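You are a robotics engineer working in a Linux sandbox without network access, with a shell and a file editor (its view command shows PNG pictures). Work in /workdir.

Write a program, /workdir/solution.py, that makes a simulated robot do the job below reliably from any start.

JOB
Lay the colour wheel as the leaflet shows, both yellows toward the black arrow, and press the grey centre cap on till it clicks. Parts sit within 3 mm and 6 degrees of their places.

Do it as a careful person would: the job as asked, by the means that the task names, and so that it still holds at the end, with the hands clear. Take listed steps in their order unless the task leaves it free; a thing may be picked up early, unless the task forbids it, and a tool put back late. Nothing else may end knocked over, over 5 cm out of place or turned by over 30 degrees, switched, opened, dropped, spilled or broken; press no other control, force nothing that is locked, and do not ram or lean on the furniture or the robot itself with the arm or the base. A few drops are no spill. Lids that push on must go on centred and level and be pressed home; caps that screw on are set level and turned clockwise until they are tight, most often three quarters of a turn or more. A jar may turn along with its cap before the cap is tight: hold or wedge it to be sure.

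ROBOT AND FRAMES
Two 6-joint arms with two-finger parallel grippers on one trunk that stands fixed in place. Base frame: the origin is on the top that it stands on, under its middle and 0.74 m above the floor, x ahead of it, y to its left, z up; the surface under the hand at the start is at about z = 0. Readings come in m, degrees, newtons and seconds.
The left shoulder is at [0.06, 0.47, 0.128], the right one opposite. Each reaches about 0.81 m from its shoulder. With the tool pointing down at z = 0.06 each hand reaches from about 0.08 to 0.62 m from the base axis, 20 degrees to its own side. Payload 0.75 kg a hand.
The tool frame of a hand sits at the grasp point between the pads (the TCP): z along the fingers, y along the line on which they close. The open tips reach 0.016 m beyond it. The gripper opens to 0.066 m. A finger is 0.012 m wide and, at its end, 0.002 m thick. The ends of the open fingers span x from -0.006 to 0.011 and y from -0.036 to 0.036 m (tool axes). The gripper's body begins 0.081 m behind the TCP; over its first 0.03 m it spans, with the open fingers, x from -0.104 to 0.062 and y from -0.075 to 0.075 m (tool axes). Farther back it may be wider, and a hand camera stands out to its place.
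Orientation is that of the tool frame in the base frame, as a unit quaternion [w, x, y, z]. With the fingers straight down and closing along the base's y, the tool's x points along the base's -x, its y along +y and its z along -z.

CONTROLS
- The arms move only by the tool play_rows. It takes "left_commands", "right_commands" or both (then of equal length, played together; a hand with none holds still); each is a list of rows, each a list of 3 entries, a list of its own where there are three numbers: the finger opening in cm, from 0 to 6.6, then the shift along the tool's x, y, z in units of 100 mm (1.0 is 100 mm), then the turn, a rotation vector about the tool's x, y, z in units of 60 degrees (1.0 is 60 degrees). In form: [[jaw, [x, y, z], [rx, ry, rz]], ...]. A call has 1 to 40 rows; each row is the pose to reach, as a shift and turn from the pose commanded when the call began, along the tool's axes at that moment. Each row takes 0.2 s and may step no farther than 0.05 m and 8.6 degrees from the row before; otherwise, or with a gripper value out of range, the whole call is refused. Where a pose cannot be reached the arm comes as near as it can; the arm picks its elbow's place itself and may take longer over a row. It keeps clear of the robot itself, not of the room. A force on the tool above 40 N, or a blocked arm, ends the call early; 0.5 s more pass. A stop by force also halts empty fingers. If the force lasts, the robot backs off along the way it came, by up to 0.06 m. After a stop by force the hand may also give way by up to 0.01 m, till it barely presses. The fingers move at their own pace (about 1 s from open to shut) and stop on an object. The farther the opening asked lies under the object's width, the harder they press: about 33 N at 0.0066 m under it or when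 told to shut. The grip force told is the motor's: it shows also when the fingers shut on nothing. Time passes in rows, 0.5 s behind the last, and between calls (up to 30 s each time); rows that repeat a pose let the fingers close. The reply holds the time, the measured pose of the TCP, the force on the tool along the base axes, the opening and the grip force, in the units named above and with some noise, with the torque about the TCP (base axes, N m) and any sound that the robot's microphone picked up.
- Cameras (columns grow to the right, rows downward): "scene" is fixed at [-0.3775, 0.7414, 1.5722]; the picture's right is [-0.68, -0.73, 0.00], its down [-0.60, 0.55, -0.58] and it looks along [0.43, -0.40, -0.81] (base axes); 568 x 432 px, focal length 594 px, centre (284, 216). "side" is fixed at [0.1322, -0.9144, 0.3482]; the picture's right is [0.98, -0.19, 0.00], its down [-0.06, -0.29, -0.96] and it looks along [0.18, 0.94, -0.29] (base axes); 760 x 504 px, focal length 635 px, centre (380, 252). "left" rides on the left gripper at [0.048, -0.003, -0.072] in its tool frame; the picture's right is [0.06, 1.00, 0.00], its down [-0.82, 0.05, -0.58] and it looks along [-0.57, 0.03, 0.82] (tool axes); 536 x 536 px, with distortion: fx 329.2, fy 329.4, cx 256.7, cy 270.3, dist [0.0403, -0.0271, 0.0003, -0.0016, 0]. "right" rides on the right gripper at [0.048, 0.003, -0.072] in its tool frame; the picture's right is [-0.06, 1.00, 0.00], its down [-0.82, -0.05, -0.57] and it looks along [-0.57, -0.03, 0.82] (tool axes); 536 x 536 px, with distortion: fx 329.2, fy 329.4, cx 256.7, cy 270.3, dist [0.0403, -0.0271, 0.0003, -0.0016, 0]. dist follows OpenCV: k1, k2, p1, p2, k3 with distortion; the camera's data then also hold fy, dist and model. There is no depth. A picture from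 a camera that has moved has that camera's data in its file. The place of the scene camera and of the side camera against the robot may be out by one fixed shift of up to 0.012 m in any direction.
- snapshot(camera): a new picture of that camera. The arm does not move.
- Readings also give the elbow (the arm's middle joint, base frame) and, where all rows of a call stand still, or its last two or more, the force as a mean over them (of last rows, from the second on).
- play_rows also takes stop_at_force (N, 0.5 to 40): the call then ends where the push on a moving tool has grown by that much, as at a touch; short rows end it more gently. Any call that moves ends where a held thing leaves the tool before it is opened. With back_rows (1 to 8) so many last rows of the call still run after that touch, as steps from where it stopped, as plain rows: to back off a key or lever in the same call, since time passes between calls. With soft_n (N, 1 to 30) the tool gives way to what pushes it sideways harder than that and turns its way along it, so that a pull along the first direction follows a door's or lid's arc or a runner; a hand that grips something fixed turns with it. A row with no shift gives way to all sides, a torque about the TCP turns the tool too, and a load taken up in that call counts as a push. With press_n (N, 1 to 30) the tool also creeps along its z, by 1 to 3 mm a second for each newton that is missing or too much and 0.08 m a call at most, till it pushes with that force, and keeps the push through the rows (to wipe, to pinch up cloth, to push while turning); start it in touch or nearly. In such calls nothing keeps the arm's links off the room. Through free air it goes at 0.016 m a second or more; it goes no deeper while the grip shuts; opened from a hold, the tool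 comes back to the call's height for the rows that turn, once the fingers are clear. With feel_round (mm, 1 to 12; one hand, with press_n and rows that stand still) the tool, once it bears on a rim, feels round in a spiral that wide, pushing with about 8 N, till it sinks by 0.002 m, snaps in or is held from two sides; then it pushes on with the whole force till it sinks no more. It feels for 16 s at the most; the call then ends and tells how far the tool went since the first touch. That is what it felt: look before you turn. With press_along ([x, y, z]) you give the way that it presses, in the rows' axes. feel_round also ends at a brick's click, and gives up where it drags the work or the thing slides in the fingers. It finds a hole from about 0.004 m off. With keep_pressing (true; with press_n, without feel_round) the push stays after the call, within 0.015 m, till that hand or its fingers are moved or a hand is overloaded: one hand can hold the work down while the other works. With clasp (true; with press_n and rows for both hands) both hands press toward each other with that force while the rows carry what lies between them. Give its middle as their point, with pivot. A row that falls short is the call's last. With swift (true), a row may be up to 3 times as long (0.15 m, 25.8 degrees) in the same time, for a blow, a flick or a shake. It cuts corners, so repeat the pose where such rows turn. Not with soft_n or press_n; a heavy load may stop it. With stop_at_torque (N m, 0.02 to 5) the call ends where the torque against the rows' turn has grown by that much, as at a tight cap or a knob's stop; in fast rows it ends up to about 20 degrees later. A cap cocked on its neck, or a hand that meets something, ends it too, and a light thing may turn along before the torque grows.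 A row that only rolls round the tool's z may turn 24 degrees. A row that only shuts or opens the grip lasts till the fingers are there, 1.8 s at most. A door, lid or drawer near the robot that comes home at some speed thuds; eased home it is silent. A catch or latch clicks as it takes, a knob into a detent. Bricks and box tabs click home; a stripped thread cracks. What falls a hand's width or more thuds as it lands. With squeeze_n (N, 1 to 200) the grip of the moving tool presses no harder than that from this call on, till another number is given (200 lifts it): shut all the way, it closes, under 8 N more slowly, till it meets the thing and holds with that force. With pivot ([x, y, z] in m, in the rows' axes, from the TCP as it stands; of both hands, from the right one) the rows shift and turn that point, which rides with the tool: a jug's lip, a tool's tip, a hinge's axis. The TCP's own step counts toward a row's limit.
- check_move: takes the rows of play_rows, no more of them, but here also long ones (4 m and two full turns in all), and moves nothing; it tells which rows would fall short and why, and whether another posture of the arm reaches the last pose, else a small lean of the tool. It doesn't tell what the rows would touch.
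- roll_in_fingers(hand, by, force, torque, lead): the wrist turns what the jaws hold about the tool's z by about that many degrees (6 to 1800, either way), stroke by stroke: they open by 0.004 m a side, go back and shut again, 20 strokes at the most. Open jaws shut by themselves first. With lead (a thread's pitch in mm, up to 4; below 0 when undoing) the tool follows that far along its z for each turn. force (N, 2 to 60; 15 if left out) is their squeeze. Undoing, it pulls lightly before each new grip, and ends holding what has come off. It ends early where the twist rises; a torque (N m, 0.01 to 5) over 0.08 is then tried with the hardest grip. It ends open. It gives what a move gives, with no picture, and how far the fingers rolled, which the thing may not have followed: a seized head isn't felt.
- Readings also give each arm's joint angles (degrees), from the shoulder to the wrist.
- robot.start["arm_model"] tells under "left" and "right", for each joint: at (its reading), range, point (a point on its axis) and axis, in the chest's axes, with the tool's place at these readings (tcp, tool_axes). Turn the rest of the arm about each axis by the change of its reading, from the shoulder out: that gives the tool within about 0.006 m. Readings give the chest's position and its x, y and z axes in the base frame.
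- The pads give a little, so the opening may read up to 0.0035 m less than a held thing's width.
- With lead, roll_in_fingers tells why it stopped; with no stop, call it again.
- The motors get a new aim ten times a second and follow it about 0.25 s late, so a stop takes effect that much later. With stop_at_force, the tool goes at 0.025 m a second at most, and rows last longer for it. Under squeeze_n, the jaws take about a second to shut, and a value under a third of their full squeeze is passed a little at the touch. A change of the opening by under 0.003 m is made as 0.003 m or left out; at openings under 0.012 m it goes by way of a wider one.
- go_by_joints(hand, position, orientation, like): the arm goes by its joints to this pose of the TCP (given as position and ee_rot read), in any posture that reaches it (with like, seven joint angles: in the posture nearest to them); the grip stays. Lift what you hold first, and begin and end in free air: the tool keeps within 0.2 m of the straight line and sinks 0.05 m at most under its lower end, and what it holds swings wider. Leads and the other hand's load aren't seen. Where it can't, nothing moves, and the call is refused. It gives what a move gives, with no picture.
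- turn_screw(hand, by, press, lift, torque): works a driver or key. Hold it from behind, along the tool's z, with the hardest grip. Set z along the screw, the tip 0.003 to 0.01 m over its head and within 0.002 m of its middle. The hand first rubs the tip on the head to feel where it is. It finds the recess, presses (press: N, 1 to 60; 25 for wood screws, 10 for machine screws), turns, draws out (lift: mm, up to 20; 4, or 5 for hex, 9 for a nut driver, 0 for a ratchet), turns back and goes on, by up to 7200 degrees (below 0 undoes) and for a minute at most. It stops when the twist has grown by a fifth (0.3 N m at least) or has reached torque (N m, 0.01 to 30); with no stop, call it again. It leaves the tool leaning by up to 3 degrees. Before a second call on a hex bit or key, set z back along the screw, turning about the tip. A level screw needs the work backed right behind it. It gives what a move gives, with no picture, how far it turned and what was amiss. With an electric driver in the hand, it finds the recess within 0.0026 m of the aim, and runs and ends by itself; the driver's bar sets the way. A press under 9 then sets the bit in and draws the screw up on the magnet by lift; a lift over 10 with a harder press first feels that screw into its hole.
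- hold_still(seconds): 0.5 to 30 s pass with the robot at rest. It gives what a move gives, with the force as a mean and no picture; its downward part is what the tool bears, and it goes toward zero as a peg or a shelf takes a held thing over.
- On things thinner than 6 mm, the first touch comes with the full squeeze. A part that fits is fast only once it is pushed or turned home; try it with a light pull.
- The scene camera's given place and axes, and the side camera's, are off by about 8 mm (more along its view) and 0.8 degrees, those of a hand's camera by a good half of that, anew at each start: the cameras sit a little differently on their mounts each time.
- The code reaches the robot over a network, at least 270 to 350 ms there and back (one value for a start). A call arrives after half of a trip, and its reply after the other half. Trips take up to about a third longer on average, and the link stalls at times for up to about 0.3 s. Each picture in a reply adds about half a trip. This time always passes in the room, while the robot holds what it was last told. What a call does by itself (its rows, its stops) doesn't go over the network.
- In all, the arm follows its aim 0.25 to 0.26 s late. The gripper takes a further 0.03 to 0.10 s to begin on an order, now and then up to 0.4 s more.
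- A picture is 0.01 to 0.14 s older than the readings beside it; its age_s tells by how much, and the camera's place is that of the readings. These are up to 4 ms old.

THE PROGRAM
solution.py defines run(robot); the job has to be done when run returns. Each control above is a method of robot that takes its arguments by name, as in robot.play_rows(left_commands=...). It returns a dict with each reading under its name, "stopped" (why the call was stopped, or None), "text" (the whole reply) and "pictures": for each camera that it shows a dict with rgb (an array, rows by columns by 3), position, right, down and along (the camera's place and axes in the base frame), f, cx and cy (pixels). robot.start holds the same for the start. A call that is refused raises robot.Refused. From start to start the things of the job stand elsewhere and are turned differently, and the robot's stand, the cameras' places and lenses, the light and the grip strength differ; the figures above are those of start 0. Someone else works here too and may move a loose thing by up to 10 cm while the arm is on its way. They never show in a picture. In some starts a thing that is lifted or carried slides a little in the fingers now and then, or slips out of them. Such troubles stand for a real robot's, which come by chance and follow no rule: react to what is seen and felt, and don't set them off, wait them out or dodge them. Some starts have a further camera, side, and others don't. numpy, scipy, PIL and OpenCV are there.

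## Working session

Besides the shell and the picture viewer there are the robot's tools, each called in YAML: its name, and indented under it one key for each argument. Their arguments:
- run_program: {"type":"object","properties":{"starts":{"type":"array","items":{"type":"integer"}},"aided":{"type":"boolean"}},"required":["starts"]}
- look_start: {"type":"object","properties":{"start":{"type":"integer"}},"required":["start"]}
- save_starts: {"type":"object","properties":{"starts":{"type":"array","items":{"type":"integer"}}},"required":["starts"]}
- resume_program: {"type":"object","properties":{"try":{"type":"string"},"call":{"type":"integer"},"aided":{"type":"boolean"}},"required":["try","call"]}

Start 0 reads:
time_s: 0.0
left_position: [0.3418, 0.0848, 0.2139]
left_ee_rot: [-0.005, 0.003, 1.0, 0.007]
left_ft_force: [0.3, -0.5, 0.1]
left_ft_torque: [-0.04, -0.02, 0.03]
left_finger_gap: 0.066
left_grasp_force: 0.0
left_joint angles: [53.8, 25.6, 0.0, 56.5, 0.0, 98.9, 53.4]
left_elbow: [0.168, 0.322, 0.373]
right_position: [0.2998, -0.1858, 0.2871]
right_ee_rot: [-0.004, -0.002, 1.0, -0.004]
right_ft_force: [0.9, 0.6, 0.5]
right_ft_torque: [-0.03, -0.01, 0.02]
right_finger_gap: 0.066
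right_grasp_force: 0.1
right_joint angles: [49.8, 4.2, 0.0, 73.5, 0.1, 103.0, 49.6]
right_elbow: [0.1122, -0.4081, 0.423]
chest position: [-0.0001, 0.0001, 0.128]
chest axes: [[1.0, 0.0, 0.0], [0.0, 1.0, 0.0], [0.0, 0.0, 1.0]]
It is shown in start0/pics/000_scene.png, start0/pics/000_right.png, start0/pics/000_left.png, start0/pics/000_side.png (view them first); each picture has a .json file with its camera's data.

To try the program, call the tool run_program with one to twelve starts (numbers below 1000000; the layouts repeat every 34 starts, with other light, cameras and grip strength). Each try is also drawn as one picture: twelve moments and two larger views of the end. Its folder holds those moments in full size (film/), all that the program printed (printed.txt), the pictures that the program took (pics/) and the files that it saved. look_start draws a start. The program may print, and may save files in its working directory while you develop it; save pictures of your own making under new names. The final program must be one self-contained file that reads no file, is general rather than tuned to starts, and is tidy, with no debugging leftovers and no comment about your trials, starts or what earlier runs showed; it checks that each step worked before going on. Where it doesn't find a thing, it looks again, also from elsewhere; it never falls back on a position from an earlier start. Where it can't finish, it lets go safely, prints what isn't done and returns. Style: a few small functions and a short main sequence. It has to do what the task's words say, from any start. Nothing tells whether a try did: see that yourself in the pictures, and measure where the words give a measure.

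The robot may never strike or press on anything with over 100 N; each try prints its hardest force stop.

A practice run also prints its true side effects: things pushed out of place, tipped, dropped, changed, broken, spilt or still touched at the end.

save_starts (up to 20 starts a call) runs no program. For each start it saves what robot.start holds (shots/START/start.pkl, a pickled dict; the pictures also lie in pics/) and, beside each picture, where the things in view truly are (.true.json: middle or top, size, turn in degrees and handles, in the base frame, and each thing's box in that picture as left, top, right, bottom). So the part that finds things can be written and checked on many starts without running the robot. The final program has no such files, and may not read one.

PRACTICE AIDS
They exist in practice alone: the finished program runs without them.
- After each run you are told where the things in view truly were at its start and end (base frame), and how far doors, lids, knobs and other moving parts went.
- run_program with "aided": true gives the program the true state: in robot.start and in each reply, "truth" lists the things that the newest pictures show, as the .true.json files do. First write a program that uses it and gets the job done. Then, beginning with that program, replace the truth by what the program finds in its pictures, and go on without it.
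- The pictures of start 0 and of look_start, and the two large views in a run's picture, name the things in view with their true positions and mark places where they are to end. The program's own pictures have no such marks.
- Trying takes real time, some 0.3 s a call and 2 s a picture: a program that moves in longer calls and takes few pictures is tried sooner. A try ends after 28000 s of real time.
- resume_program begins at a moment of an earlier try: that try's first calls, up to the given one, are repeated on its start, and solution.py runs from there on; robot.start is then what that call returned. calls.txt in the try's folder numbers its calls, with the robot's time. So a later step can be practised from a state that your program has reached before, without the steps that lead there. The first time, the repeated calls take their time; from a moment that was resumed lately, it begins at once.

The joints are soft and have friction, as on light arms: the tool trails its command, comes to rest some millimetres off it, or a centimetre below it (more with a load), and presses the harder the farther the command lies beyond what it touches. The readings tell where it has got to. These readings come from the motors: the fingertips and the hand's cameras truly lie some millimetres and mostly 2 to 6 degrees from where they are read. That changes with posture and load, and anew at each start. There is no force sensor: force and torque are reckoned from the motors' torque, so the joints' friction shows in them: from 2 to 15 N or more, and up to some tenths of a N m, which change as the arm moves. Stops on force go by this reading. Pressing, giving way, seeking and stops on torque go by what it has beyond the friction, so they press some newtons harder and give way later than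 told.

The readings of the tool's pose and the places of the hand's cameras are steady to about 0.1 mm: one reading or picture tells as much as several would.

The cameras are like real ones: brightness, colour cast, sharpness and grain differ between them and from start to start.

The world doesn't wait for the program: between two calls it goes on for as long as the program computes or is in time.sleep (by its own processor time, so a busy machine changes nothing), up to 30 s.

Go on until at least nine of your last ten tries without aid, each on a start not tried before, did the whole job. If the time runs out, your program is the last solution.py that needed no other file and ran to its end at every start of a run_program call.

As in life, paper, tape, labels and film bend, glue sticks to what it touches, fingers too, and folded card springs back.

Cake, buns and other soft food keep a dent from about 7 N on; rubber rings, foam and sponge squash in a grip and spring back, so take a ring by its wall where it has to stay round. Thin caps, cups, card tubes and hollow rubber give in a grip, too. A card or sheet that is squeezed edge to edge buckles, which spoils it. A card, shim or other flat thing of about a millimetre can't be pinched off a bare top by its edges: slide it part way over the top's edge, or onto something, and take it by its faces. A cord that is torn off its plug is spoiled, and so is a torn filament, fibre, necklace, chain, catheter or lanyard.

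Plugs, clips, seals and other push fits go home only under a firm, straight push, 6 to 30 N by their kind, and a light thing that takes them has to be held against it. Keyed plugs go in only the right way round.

```bash
cd /workdir; ls -laR . | head -60; cat start0/pics/*.json; nproc; free -g; python3 -c "import cv2, scipy, numpy; print(cv2.__version__, scipy.__version__, numpy.__version__)"
```

```text
.:
total 16
drwxr-xr-x  4 agent agent 4096 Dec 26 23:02 .
drwxr-xr-x 22 root  root  4096 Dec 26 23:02 ..
drwxr-xr-x  2 agent agent 4096 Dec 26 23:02 pics
drwxr-xr-x  3 agent agent 4096 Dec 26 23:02 start0

./pics:
total 8
drwxr-xr-x 2 agent agent 4096 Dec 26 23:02 .
drwxr-xr-x 4 agent agent 4096 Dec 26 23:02 ..

./start0:
total 12
drwxr-xr-x 3 agent agent 4096 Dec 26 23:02 .
drwxr-xr-x 4 agent agent 4096 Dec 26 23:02 ..
drwxr-xr-x 2 agent agent 4096 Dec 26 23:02 pics

./start0/pics:
total 2064
drwxr-xr-x 2 agent agent   4096 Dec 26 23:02 .
drwxr-xr-x 3 agent agent   4096 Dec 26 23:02 ..
-rw-r--r-- 1 agent agent    277 Jan  1  1970 000_left.json
-rw-r--r-- 1 agent agent 465653 Jan  1  1970 000_left.png
-rw-r--r-- 1 agent agent    280 Jan  1  1970 000_right.json
-rw-r--r-- 1 agent agent 428519 Jan  1  1970 000_right.png
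-rw-r--r-- 1 agent agent    200 Jan  1  1970 000_scene.json
-rw-r--r-- 1 agent agent 463521 Jan  1  1970 000_scene.png
-rw-r--r-- 1 agent agent    199 Jan  1  1970 000_side.json
-rw-r--r-- 1 agent agent 724666 Jan  1  1970 000_side.png
{"position": [0.2955, 0.0816, 0.2863], "right": [-0.0553, 0.9984, 0.0129], "down": [0.8229, 0.0383, 0.5668], "along": [0.5655, 0.0419, -0.8237], "f": 329.2, "cx": 256.7, "cy": 270.3, "fy": 329.4, "dist": [0.0403, -0.0271, 0.0003, -0.0016, 0], "model": "radial", "age_s": 0.042}{"position": [0.2522, -0.1827, 0.3591], "right": [0.0555, 0.9984, -0.0108], "down": [0.8222, -0.0396, 0.5678], "along": [0.5664, -0.0405, -0.8231], "f": 329.2, "cx": 256.7, "cy": 270.3, "fy": 329.4, "dist": [0.0403, -0.0271, 0.0003, -0.0016, 0], "model": "radial", "age_s": 0.042}{"position": [-0.3775, 0.7414, 1.5722], "right": [-0.6798, -0.7334, 0.0], "down": [-0.5968, 0.5532, -0.5812], "along": [0.4263, -0.3951, -0.8137], "f": 593.5, "cx": 284.0, "cy": 216.0, "age_s": 0.087}{"position": [0.1322, -0.9144, 0.3482], "right": [0.9821, -0.1884, 0.0], "down": [-0.0554, -0.2887, -0.9558], "along": [0.1801, 0.9387, -0.2939], "f": 634.8, "cx": 380.0, "cy": 252.0, "age_s": 0.103}2
               total        used        free      shared  buff/cache   available
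Mem:               3           0           3           0           0           3
Swap:              0           0           0
4.12.0 1.16.1 2.3.5
```

View /workdir/start0/pics/000_scene.png

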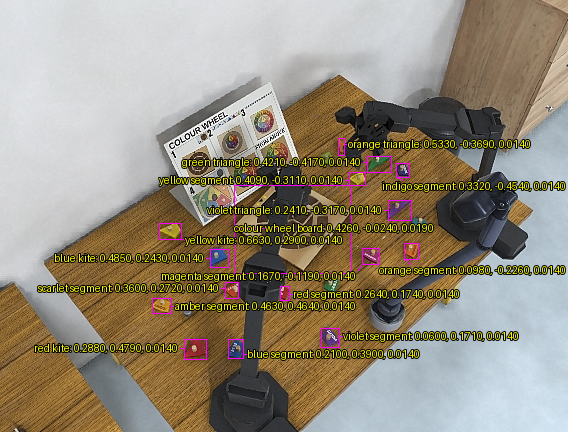

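View /workdir/start0/pics/000_right.png

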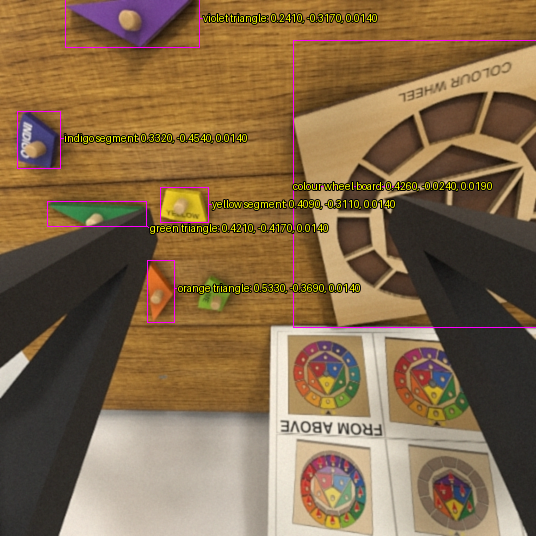

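View /workdir/start0/pics/000_left.png

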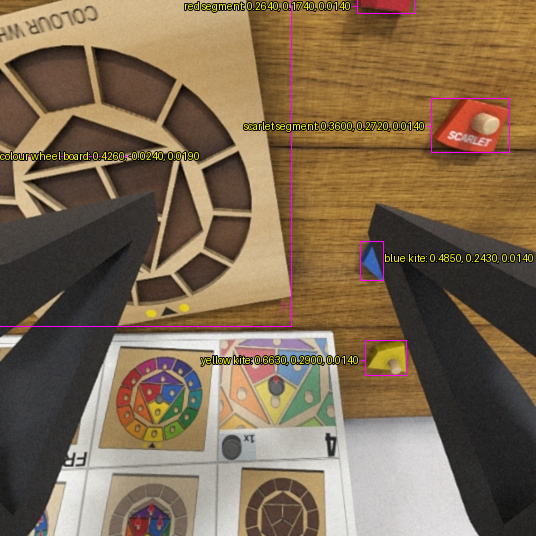

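View /workdir/start0/pics/000_side.png

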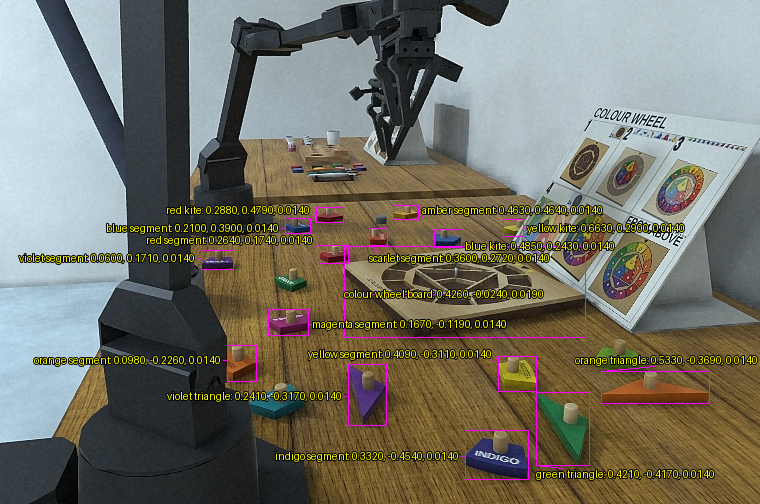

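save_starts:
  starts: [0,1,2,3,4,5,6,7,8,9,10,11,12,13,14,15,16,17,18,19]

```text
shots/0: start.pkl, pics/000_scene.true.json, pics/000_right.true.json, pics/000_left.true.json, pics/000_side.true.json
shots/1: start.pkl, pics/000_scene.true.json, pics/000_right.true.json, pics/000_left.true.json, pics/000_side.true.json
shots/2: start.pkl, pics/000_scene.true.json, pics/000_right.true.json, pics/000_left.true.json, pics/000_side.true.json
shots/3: start.pkl, pics/000_scene.true.json, pics/000_right.true.json, pics/000_left.true.json, pics/000_side.true.json
shots/4: start.pkl, pics/000_scene.true.json, pics/000_right.true.json, pics/000_left.true.json, pics/000_side.true.json
shots/5: start.pkl, pics/000_scene.true.json, pics/000_right.true.json, pics/000_left.true.json, pics/000_side.true.json
shots/6: start.pkl, pics/000_scene.true.json, pics/000_right.true.json, pics/000_left.true.json, pics/000_side.true.json
shots/7: start.pkl, pics/000_scene.true.json, pics/000_right.true.json, pics/000_left.true.json, pics/000_side.true.json
shots/8: start.pkl, pics/000_scene.true.json, pics/000_right.true.json, pics/000_left.true.json, pics/000_side.true.json
shots/9: start.pkl, pics/000_scene.true.json, pics/000_right.true.json, pics/000_left.true.json, pics/000_side.true.json
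shots/10: start.pkl, pics/000_scene.true.json, pics/000_right.true.json, pics/000_left.true.json, pics/000_side.true.json
shots/11: start.pkl, pics/000_scene.true.json, pics/000_right.true.json, pics/000_left.true.json, pics/000_side.true.json
shots/12: start.pkl, pics/000_scene.true.json, pics/000_right.true.json, pics/000_left.true.json, pics/000_side.true.json
shots/13: start.pkl, pics/000_scene.true.json, pics/000_right.true.json, pics/000_left.true.json, pics/000_side.true.json
shots/14: start.pkl, pics/000_scene.true.json, pics/000_right.true.json, pics/000_left.true.json, pics/000_side.true.json
shots/15: start.pkl, pics/000_scene.true.json, pics/000_right.true.json, pics/000_left.true.json, pics/000_side.true.json
shots/16: start.pkl, pics/000_scene.true.json, pics/000_right.true.json, pics/000_left.true.json, pics/000_side.true.json
shots/17: start.pkl, pics/000_scene.true.json, pics/000_right.true.json, pics/000_left.true.json, pics/000_side.true.json
shots/18: start.pkl, pics/000_scene.true.json, pics/000_right.true.json, pics/000_left.true.json, pics/000_side.true.json
shots/19: start.pkl, pics/000_scene.true.json, pics/000_right.true.json, pics/000_left.true.json, pics/000_side.true.json
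```

look_start:
  start: 1

```text
time_s: 0.0
left_position: [0.3438, 0.0796, 0.2152]
left_ee_rot: [-0.004, 0.002, 1.0, 0.006]
left_ft_force: [0.4, -0.1, -0.4]
left_ft_torque: [0.01, 0.08, 0.0]
left_finger_gap: 0.066
left_grasp_force: 0.0
left_joint angles: [54.0, 27.0, 0.0, 54.1, 0.0, 99.8, 53.7]
left_elbow: [0.171, 0.317, 0.3679]
right_position: [0.2863, -0.2066, 0.3163]
right_ee_rot: [-0.005, -0.002, 1.0, -0.004]
right_ft_force: [0.1, 0.1, -0.2]
right_ft_torque: [-0.01, 0.01, 0.03]
right_finger_gap: 0.066
right_grasp_force: 0.1
right_joint angles: [49.3, 0.7, 0.0, 72.0, 0.2, 108.0, 48.9]
right_elbow: [0.1011, -0.4219, 0.427]
chest position: [0.0001, 0.0, 0.1278]
chest axes: [[1.0, 0.0, 0.0], [0.0, 1.0, 0.0], [0.0, 0.0, 1.0]]
pictures: runs/002_start1/pics/000_scene.png, runs/002_start1/pics/000_right.png, runs/002_start1/pics/000_left.png, runs/002_start1/pics/000_side.png
```

save_starts:
  starts: [20,21,22,23,24,25,26,27,28,29,30,31,32,33]

```text
shots/20: start.pkl, pics/000_scene.true.json, pics/000_right.true.json, pics/000_left.true.json, pics/000_side.true.json
shots/21: start.pkl, pics/000_scene.true.json, pics/000_right.true.json, pics/000_left.true.json, pics/000_side.true.json
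shots/22: start.pkl, pics/000_scene.true.json, pics/000_right.true.json, pics/000_left.true.json, pics/000_side.true.json
shots/23: start.pkl, pics/000_scene.true.json, pics/000_right.true.json, pics/000_left.true.json, pics/000_side.true.json
shots/24: start.pkl, pics/000_scene.true.json, pics/000_right.true.json, pics/000_left.true.json, pics/000_side.true.json
shots/25: start.pkl, pics/000_scene.true.json, pics/000_right.true.json, pics/000_left.true.json, pics/000_side.true.json
shots/26: start.pkl, pics/000_scene.true.json, pics/000_right.true.json, pics/000_left.true.json, pics/000_side.true.json
shots/27: start.pkl, pics/000_scene.true.json, pics/000_right.true.json, pics/000_left.true.json, pics/000_side.true.json
shots/28: start.pkl, pics/000_scene.true.json, pics/000_right.true.json, pics/000_left.true.json, pics/000_side.true.json
shots/29: start.pkl, pics/000_scene.true.json, pics/000_right.true.json, pics/000_left.true.json, pics/000_side.true.json
shots/30: start.pkl, pics/000_scene.true.json, pics/000_right.true.json, pics/000_left.true.json, pics/000_side.true.json
shots/31: start.pkl, pics/000_scene.true.json, pics/000_right.true.json, pics/000_left.true.json, pics/000_side.true.json
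shots/32: start.pkl, pics/000_scene.true.json, pics/000_right.true.json, pics/000_left.true.json, pics/000_side.true.json
shots/33: start.pkl, pics/000_scene.true.json, pics/000_right.true.json, pics/000_left.true.json, pics/000_side.true.json
```

```bash
cd /workdir; ls shots/0 shots/0/pics; cat shots/0/pics/000_scene.true.json; echo; python3 -c "
import pickle
s=pickle.load(open('shots/0/start.pkl','rb'))
for k,v in s.items():
    if k=='pictures':
        for c,p in v.items(): print(c,{a:(b if a!='rgb' else b.shape) for a,b in p.items()})
    else: print(k,':',v)
"
```

```text
shots/0:
pics
start.pkl

shots/0/pics:
000_left.json
000_left.png
000_left.true.json
000_right.json
000_right.png
000_right.true.json
000_scene.json
000_scene.png
000_scene.true.json
000_side.json
000_side.png
000_side.true.json
{"time_s": 0.0, "things": [{"name": "colour wheel board", "centre": [0.426, -0.024, 0.019], "size": [0.27, 0.27, 0.038], "yaw": -78.0, "tilt": 0, "foot_top_z": [0.0, 0.038], "box": [234, 185, 351, 273]}, {"name": "yellow kite", "centre": [0.663, 0.29, 0.014], "size": [0.06, 0.069, 0.027], "yaw": -41.0, "tilt": 0, "foot_top_z": [0.0, 0.027], "box": [159, 223, 181, 239]}, {"name": "red kite", "centre": [0.288, 0.479, 0.014], "size": [0.06, 0.069, 0.027], "yaw": -3.0, "tilt": 0, "foot_top_z": [0.0, 0.027], "box": [184, 339, 206, 359]}, {"name": "blue kite", "centre": [0.485, 0.243, 0.014], "size": [0.06, 0.069, 0.027], "yaw": 18.0, "tilt": 0, "foot_top_z": [0.0, 0.027], "box": [210, 249, 228, 267]}, {"name": "orange triangle", "centre": [0.533, -0.369, 0.014], "size": [0.114, 0.033, 0.027], "yaw": -9.0, "tilt": 0, "foot_top_z": [0.0, 0.027], "box": [338, 138, 344, 155]}, {"name": "violet triangle", "centre": [0.241, -0.317, 0.014], "size": [0.114, 0.033, 0.027], "yaw": -91.0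, "tilt": 0, "foot_top_z": [0.0, 0.027], "box": [388, 200, 411, 220]}, {"name": "green triangle", "centre": [0.421, -0.417, 0.014], "size": [0.114, 0.033, 0.027], "yaw": -95.0, "tilt": 0, "foot_top_z": [0.0, 0.027], "box": [367, 156, 391, 172]}, {"name": "yellow segment", "centre": [0.409, -0.311, 0.014], "size": [0.054, 0.035, 0.027], "yaw": -101.0, "tilt": 0, "foot_top_z": [0.0, 0.027], "box": [349, 172, 365, 185]}, {"name": "amber segment", "centre": [0.463, 0.464, 0.014], "size": [0.054, 0.035, 0.027], "yaw": 27.0, "tilt": 0, "foot_top_z": [0.0, 0.027], "box": [152, 298, 171, 313]}, {"name": "orange segment", "centre": [0.098, -0.226, 0.014], "size": [0.054, 0.035, 0.027], "yaw": 116.0, "tilt": 0, "foot_top_z": [0.0, 0.027], "box": [404, 243, 418, 259]}, {"name": "scarlet segment", "centre": [0.36, 0.272, 0.014], "size": [0.054, 0.035, 0.027], "yaw": -100.0, "tilt": 0, "foot_top_z": [0.0, 0.027], "box": [225, 282, 238, 298]}, {"name": "red segment", "centre": [0.264, 0.174, 0.014], "size": [0.054, 0.035, 0.027], "yaw": 11.0, "tilt": 0, "foot_top_z": [0.0, 0.027], "box": [280, 286, 289, 300]}, {"name": "magenta segment", "centre": [0.167, -0.119, 0.014], "size": [0.054, 0.035, 0.027], "yaw": 13.0, "tilt": 0, "foot_top_z": [0.0, 0.027], "box": [362, 248, 379, 264]}, {"name": "violet segment", "centre": [0.06, 0.171, 0.014], "size": [0.054, 0.035, 0.027], "yaw": 173.0, "tilt": 0, "foot_top_z": [0.0, 0.027], "box": [321, 328, 339, 347]}, {"name": "indigo segment", "centre": [0.332, -0.454, 0.014], "size": [0.054, 0.035, 0.027], "yaw": 148.0, "tilt": 0, "foot_top_z": [0.0, 0.027], "box": [396, 163, 409, 177]}, {"name": "blue segment", "centre": [0.21, 0.39, 0.014], "size": [0.054, 0.035, 0.027], "yaw": -62.0, "tilt": 0, "foot_top_z": [0.0, 0.027], "box": [228, 339, 243, 358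]}]}
stopped : None
text : time_s: 0.0
left_position: [0.3418, 0.0848, 0.2139]
left_ee_rot: [-0.005, 0.003, 1.0, 0.007]
left_ft_force: [0.3, -0.5, 0.1]
left_ft_torque: [-0.04, -0.02, 0.03]
left_finger_gap: 0.066
left_grasp_force: 0.0
left_joint angles: [53.8, 25.6, 0.0, 56.5, 0.0, 98.9, 53.4]
left_elbow: [0.168, 0.322, 0.373]
right_position: [0.2998, -0.1858, 0.2871]
right_ee_rot: [-0.004, -0.002, 1.0, -0.004]
right_ft_force: [0.9, 0.6, 0.5]
right_ft_torque: [-0.03, -0.01, 0.02]
right_finger_gap: 0.066
right_grasp_force: 0.1
right_joint angles: [49.8, 4.2, 0.0, 73.5, 0.1, 103.0, 49.6]
right_elbow: [0.1122, -0.4081, 0.423]
chest position: [-0.0001, 0.0001, 0.128]
chest axes: [[1.0, 0.0, 0.0], [0.0, 1.0, 0.0], [0.0, 0.0, 1.0]]
time_s : 0.0
left_position : [0.3418, 0.0848, 0.2139]
left_ee_rot : [-0.005, 0.003, 1.0, 0.007]
left_ft_force : [0.3, -0.5, 0.1]
left_ft_torque : [-0.04, -0.02, 0.03]
left_finger_gap : 0.066
left_grasp_force : 0.0
left_joint angles : [53.8, 25.6, 0.0, 56.5, 0.0, 98.9, 53.4]
left_elbow : [0.168, 0.322, 0.373]
right_position : [0.2998, -0.1858, 0.2871]
right_ee_rot : [-0.004, -0.002, 1.0, -0.004]
right_ft_force : [0.9, 0.6, 0.5]
right_ft_torque : [-0.03, -0.01, 0.02]
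right_finger_gap : 0.066
right_grasp_force : 0.1
right_joint angles : [49.8, 4.2, 0.0, 73.5, 0.1, 103.0, 49.6]
right_elbow : [0.1122, -0.4081, 0.423]
chest position : [-0.0001, 0.0001, 0.128]
chest axes : [[1.0, 0.0, 0.0], [0.0, 1.0, 0.0], [0.0, 0.0, 1.0]]
scene {'position': array([-0.3775,  0.7414,  1.5722]), 'right': array([-0.6798, -0.7334,  0.    ]), 'down': array([-0.5968,  0.5532, -0.5812]), 'along': array([ 0.4263, -0.3951, -0.8137]), 'f': 593.5, 'cx': 284.0, 'cy': 216.0, 'age_s': 0.087, 'rgb': (432, 568, 3)}
right {'position': array([ 0.2522, -0.1827,  0.3591]), 'right': array([ 0.0555,  0.9984, -0.0108]), 'down': array([ 0.8222, -0.0396,  0.5678]), 'along': array([ 0.5664, -0.0405, -0.8231]), 'f': 329.2, 'cx': 256.7, 'cy': 270.3, 'fy': 329.4, 'dist': array([ 0.0403, -0.0271,  0.0003, -0.0016,  0.    ]), 'model': 'radial', 'age_s': 0.042, 'rgb': (536, 536, 3)}
left {'position': array([0.2955, 0.0816, 0.2863]), 'right': array([-0.0553,  0.9984,  0.0129]), 'down': array([0.8229, 0.0383, 0.5668]), 'along': array([ 0.5655,  0.0419, -0.8237]), 'f': 329.2, 'cx': 256.7, 'cy': 270.3, 'fy': 329.4, 'dist': array([ 0.0403, -0.0271,  0.0003, -0.0016,  0.    ]), 'model': 'radial', 'age_s': 0.042, 'rgb': (536, 536, 3)}
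side {'position': array([ 0.1322, -0.9144,  0.3482]), 'right': array([ 0.9821, -0.1884,  0.    ]), 'down': array([-0.0554, -0.2887, -0.9558]), 'along': array([ 0.1801,  0.9387, -0.2939]), 'f': 634.8, 'cx': 380.0, 'cy': 252.0, 'age_s': 0.103, 'rgb': (504, 760, 3)}
arm_model : {'left': {'at': [53.8, 25.63, 0.0, 56.52, 0.04, 98.87, 53.45], 'range': [[-175.0, 175.0], [-104.0, 70.0], [0.0, 0.0], [2.0, 178.0], [-175.0, 175.0], [-105.0, 126.0], [-175.0, 175.0]], 'point': [[0.06, 0.47, -0.048], [0.06, 0.47, 0.0], [0.06, 0.47, 0.0], [0.1683, 0.322, 0.2448], [0.2854, 0.1621, 0.2721], [0.3439, 0.0821, 0.2857], [0.3427, 0.0836, 0.181]], 'axis': [[0.0, 0.0, -1.0], [0.807, 0.5906, 0.0], [0.0, 0.0, 0.0], [0.807, 0.5906, 0.0], [-0.585, 0.7994, -0.1365], [0.807, 0.5905, -0.0006], [0.0111, -0.0141, 0.9998]], 'slides': [False, False, False, False, False, False, False], 'tcp': [0.3417, 0.0849, 0.086], 'tool_axes': [[-0.9999, 0.0054, 0.0104], [0.0056, 0.9999, 0.0141], [-0.0103, 0.0141, -0.9998]]}, 'right': {'at': [49.78, 4.17, 0.0, 73.54, 0.13, 103.04, 49.55], 'range': [[-175.0, 175.0], [-104.0, 70.0], [0.0, 0.0], [2.0, 178.0], [-175.0, 175.0], [-105.0, 126.0], [-175.0, 175.0]], 'point': [[0.06, -0.47, -0.048], [0.06, -0.47, 0.0], [0.06, -0.47, 0.0], [0.1124, -0.408, 0.2949], [0.2386, -0.2588, 0.3375], [0.3017, -0.1842, 0.3588], [0.3007, -0.1851, 0.254]], 'axis': [[0.0, 0.0, 1.0], [-0.7636, 0.6457, 0.0], [0.0, 0.0, 0.0], [-0.7636, 0.6457, 0.0], [0.6309, 0.7461, 0.2129], [-0.7639, 0.6454, 0.0022], [-0.0101, -0.0085, -0.9999]], 'slides': [False, False, False, False, False, False, False], 'tcp': [0.2998, -0.1859, 0.159], 'tool_axes': [[-1.0, -0.0036, 0.0094], [-0.0037, 1.0, -0.0085], [-0.0093, -0.0085, -0.9999]]}}
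```

View /workdir/runs/002_start1/pics/000_scene.png

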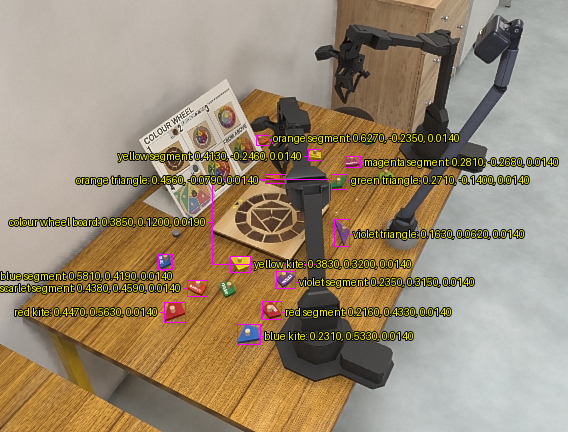

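```bash
cd /workdir; cat > tools_up.py <<'E'
import sys, cv2
def up(src,dst,s=2,crop=None):
    im=cv2.imread(src)
    if crop: im=im[crop[1]:crop[3],crop[0]:crop[2]]
    cv2.imwrite(dst,cv2.resize(im,None,fx=s,fy=s,interpolation=cv2.INTER_CUBIC))
if __name__=='__main__':
    a=sys.argv
    up(a[1],a[2],float(a[3]),[int(x) for x in a[4:8]] if len(a)>4 else None)
E
mkdir -p v; python3 tools_up.py shots/0/pics/000_left.png v/a.png 2; python3 tools_up.py shots/0/pics/000_side.png v/b.png 3 330 80 760 380;  python3 tools_up.py shots/0/pics/000_scene.png v/c.png 3 120 60 460 380
python3 - <<'E'
import json,glob,pickle,collections
names=collections.Counter()
for s in range(34):
    T={}
    for f in glob.glob(f'shots/{s}/pics/*.true.json'):
        for t in json.load(open(f))['things']: T[t['name']]=t
    st=pickle.load(open(f'shots/{s}/start.pkl','rb'))
    names.update(T.keys())
    b=T.get('colour wheel board')
    print(s,len(T),list(st['pictures']),b['centre'],b['yaw'],b['size'], st['pictures']['scene']['position'], st['pictures']['scene']['f'],st['pictures']['scene']['rgb'].shape, st['pictures']['left']['f'])
print(names)
E
```

```text
0 16 ['scene', 'right', 'left', 'side'] [0.426, -0.024, 0.019] -78.0 [0.27, 0.27, 0.038] [-0.3775  0.7414  1.5722] 593.5 (432, 568, 3) 329.2
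1 16 ['scene', 'right', 'left', 'side'] [0.385, 0.12, 0.019] -90.0 [0.27, 0.27, 0.038] [-0.2906  1.3022  1.2988] 593.5 (432, 568, 3) 329.2
2 16 ['scene', 'right', 'left', 'side'] [0.39, 0.1, 0.019] -90.0 [0.27, 0.27, 0.038] [-0.1366 -0.3132  0.9354] 478.5 (432, 568, 3) 329.2
3 16 ['scene', 'right', 'left', 'side'] [0.414, 0.093, 0.019] -88.0 [0.27, 0.27, 0.038] [0.4833 1.112  0.9607] 543.9 (432, 568, 3) 329.2
4 16 ['scene', 'right', 'left', 'side'] [0.383, 0.11, 0.019] -92.0 [0.27, 0.27, 0.038] [-0.4229 -0.5579  0.663 ] 504.1 (432, 568, 3) 329.2
5 16 ['scene', 'right', 'left', 'side'] [0.386, 0.072, 0.019] 89.0 [0.27, 0.27, 0.038] [-0.2459  0.9612  0.9808] 593.5 (432, 568, 3) 329.2
6 16 ['scene', 'right', 'left', 'side'] [0.34, 0.05, 0.019] -90.0 [0.27, 0.27, 0.038] [-0.0112  0.6815  0.9394] 464.6 (432, 568, 3) 329.2
7 16 ['scene', 'right', 'left', 'side'] [0.43, -0.077, 0.019] -90.0 [0.27, 0.27, 0.038] [-0.3795 -0.8284  1.0287] 593.5 (432, 568, 3) 329.2
8 16 ['scene', 'right', 'left', 'side'] [0.441, -0.091, 0.019] -179.0 [0.27, 0.27, 0.038] [-0.1401 -0.7009  0.889 ] 465.8 (432, 568, 3) 329.2
9 16 ['scene', 'right', 'left', 'side'] [0.405, 0.003, 0.019] -88.0 [0.27, 0.27, 0.038] [-0.4938  0.975   1.4397] 593.5 (432, 568, 3) 329.2
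10 16 ['scene', 'right', 'left', 'side'] [0.39, 0.0, 0.019] -90.0 [0.27, 0.27, 0.038] [-0.0625  0.5248  0.8841] 456.4 (432, 568, 3) 329.2
11 16 ['scene', 'right', 'left', 'side'] [0.38, 0.095, 0.019] -90.0 [0.27, 0.27, 0.038] [-0.1714  0.5685  0.9548] 430.0 (432, 568, 3) 329.2
12 16 ['scene', 'right', 'left', 'side'] [0.412, 0.117, 0.019] -88.0 [0.27, 0.27, 0.038] [-0.4105  0.9682  1.554 ] 593.5 (432, 568, 3) 329.2
13 16 ['scene', 'right', 'left', 'side'] [0.39, 0.0, 0.019] -90.0 [0.27, 0.27, 0.038] [-0.6196  0.9006  1.2067] 593.5 (432, 568, 3) 329.2
14 16 ['scene', 'right', 'left', 'side'] [0.372, -0.015, 0.019] -85.0 [0.27, 0.27, 0.038] [-0.6817  1.0482  1.2052] 593.5 (432, 568, 3) 329.2
15 16 ['scene', 'right', 'left', 'side'] [0.414, -0.075, 0.019] -94.0 [0.27, 0.27, 0.038] [-0.1841  0.4129  0.9505] 465.9 (432, 568, 3) 329.2
16 16 ['scene', 'right', 'left', 'side'] [0.39, -0.1, 0.019] -90.0 [0.27, 0.27, 0.038] [-0.1481  0.4158  0.9118] 432.3 (432, 568, 3) 329.2
17 16 ['scene', 'right', 'left', 'side'] [0.28, 0.003, 0.019] 86.0 [0.27, 0.27, 0.038] [-0.2266  1.1078  1.3934] 593.5 (432, 568, 3) 329.2
18 16 ['scene', 'right', 'left', 'side'] [0.39, 0.05, 0.019] -90.0 [0.27, 0.27, 0.038] [-0.0914 -0.4642  0.927 ] 448.5 (432, 568, 3) 329.2
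19 16 ['scene', 'right', 'left', 'side'] [0.408, -0.02, 0.019] -105.0 [0.27, 0.27, 0.038] [-0.2905  0.9727  0.83  ] 593.5 (432, 568, 3) 329.2
20 16 ['scene', 'right', 'left', 'side'] [0.346, -0.012, 0.019] -92.0 [0.27, 0.27, 0.038] [-0.5926  1.125   1.0942] 593.5 (432, 568, 3) 329.2
21 16 ['scene', 'right', 'left', 'side'] [0.394, 0.132, 0.019] -99.0 [0.27, 0.27, 0.038] [-0.3456 -1.6405  1.4128] 593.5 (432, 568, 3) 329.2
22 16 ['scene', 'right', 'left', 'side'] [0.34, 0.05, 0.019] -90.0 [0.27, 0.27, 0.038] [-0.3975 -0.4776  0.7204] 461.7 (432, 568, 3) 329.2
23 16 ['scene', 'right', 'left', 'side'] [0.39, 0.1, 0.019] -90.0 [0.27, 0.27, 0.038] [-0.5163  1.1286  1.2915] 593.5 (432, 568, 3) 329.2
24 16 ['scene', 'right', 'left', 'side'] [0.402, -0.05, 0.019] -86.0 [0.27, 0.27, 0.038] [-0.1649  0.8907  0.9623] 593.5 (432, 568, 3) 329.2
25 16 ['scene', 'right', 'left', 'side'] [0.396, 0.006, 0.019] -88.0 [0.27, 0.27, 0.038] [-0.121   0.4817  0.852 ] 453.2 (432, 568, 3) 329.2
26 16 ['scene', 'right', 'left', 'side'] [0.376, -0.088, 0.019] -96.0 [0.27, 0.27, 0.038] [-0.3184  0.7547  1.0322] 593.5 (432, 568, 3) 329.2
27 16 ['scene', 'right', 'left', 'side'] [0.39, 0.05, 0.019] -90.0 [0.27, 0.27, 0.038] [-0.641  -0.9224  1.4255] 593.5 (432, 568, 3) 329.2
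28 16 ['scene', 'right', 'left', 'side'] [0.375, -0.1, 0.019] -1.0 [0.27, 0.27, 0.038] [-0.0507  0.7472  1.1809] 567.7 (432, 568, 3) 329.2
29 16 ['scene', 'right', 'left', 'side'] [0.416, 0.1, 0.019] -95.0 [0.27, 0.27, 0.038] [-0.1744  0.6639  0.8704] 419.2 (432, 568, 3) 329.2
30 16 ['scene', 'right', 'left', 'side'] [0.391, -0.003, 0.019] -90.0 [0.27, 0.27, 0.038] [-0.1305  0.7655  0.7535] 444.3 (432, 568, 3) 329.2
31 16 ['scene', 'right', 'left', 'side'] [0.39, -0.1, 0.019] -90.0 [0.27, 0.27, 0.038] [-0.2004  0.9948  1.4645] 593.5 (432, 568, 3) 329.2
32 16 ['scene', 'right', 'left', 'side'] [0.395, 0.041, 0.019] -90.0 [0.27, 0.27, 0.038] [-0.5762 -1.4892  1.4858] 593.5 (432, 568, 3) 329.2
33 16 ['scene', 'right', 'left', 'side'] [0.39, 0.05, 0.019] -90.0 [0.27, 0.27, 0.038] [-0.5022  0.7832  0.9846] 593.5 (432, 568, 3) 329.2
Counter({'colour wheel board': 34, 'yellow kite': 34, 'red kite': 34, 'blue kite': 34, 'orange triangle': 34, 'violet triangle': 34, 'green triangle': 34, 'yellow segment': 34, 'amber segment': 34, 'orange segment': 34, 'scarlet segment': 34, 'red segment': 34, 'magenta segment': 34, 'violet segment': 34, 'indigo segment': 34, 'blue segment': 34})
```

View /workdir/v/a.png

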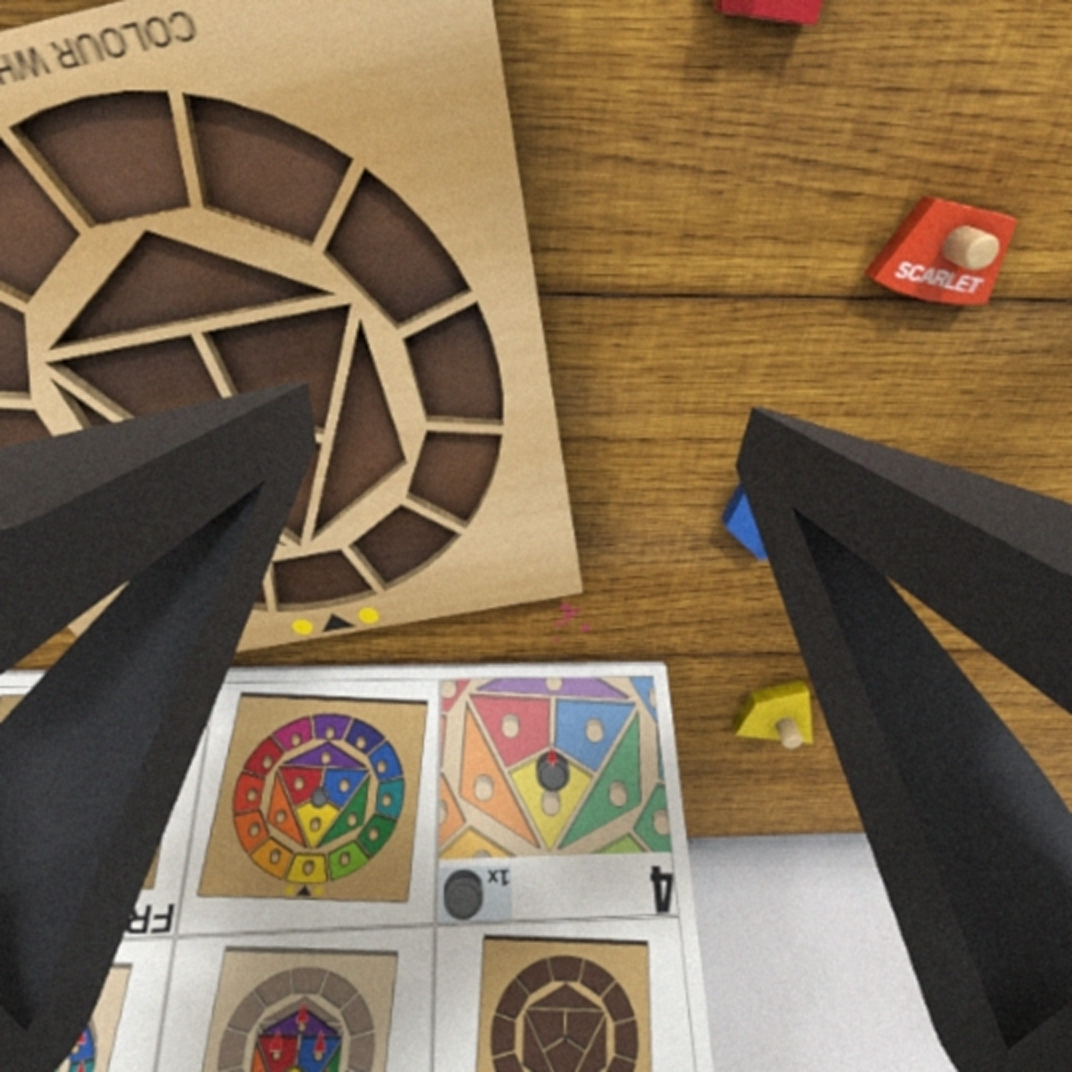

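View /workdir/v/b.png

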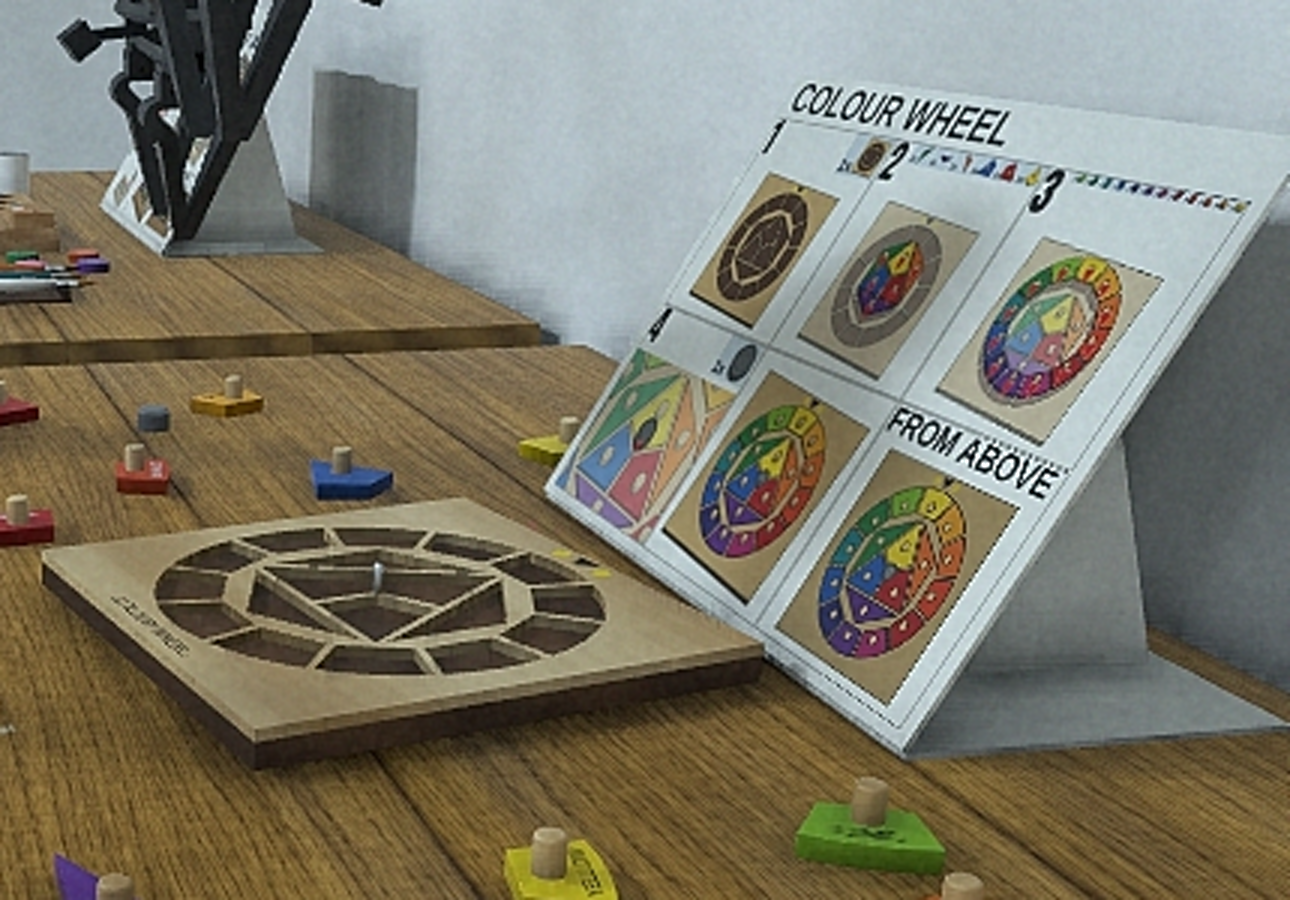

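View /workdir/v/c.png

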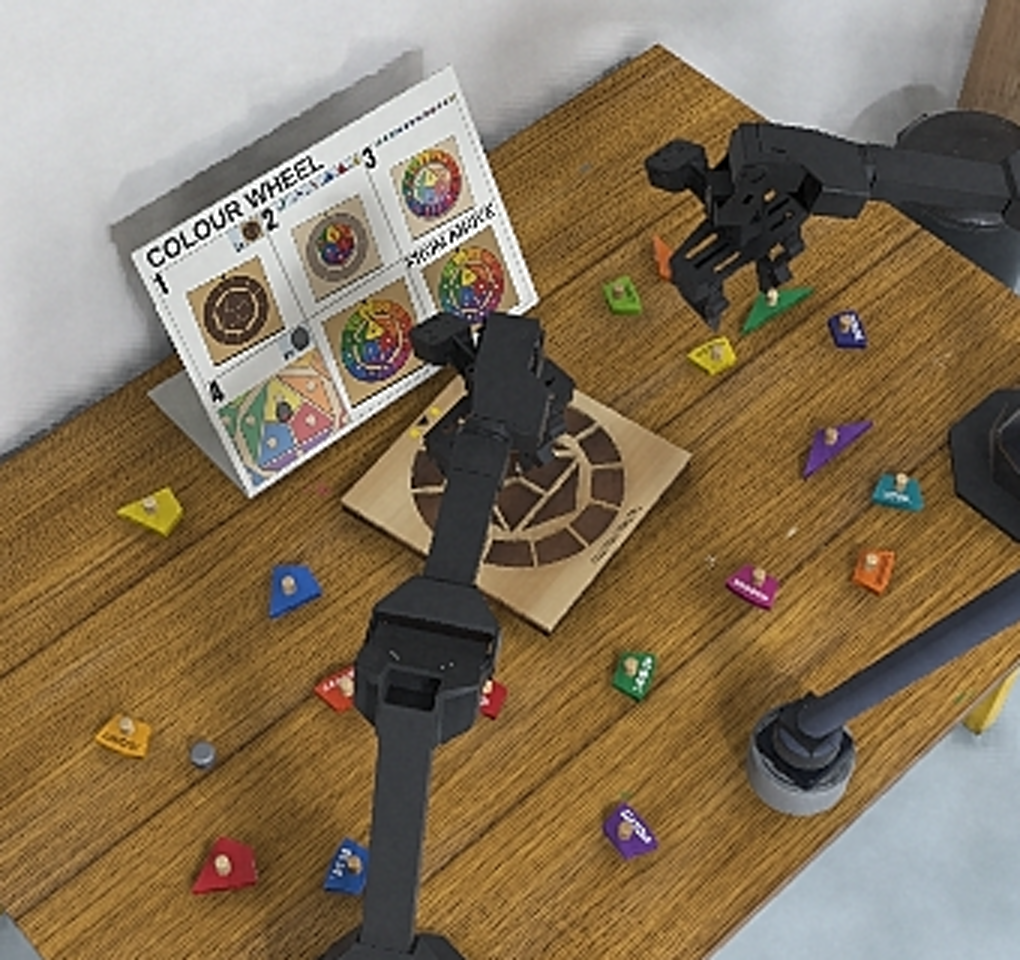

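```bash
cd /workdir; python3 - <<'E'
import cv2,numpy as np
for k in range(0,34,12):
    ims=[]
    for s in range(k,k+12):
        im=cv2.imread(f'shots/{s}/pics/000_scene.png') if s<34 else np.zeros((432,568,3),np.uint8)
        cv2.putText(im,str(s),(5,25),0,0.9,(0,0,255),2); ims.append(im)
    cv2.imwrite(f'v/m{k//12}.jpg',np.vstack([np.hstack(ims[i:i+3]) for i in range(0,12,3)]),[1,92])
E
```

```text
(no output)
```

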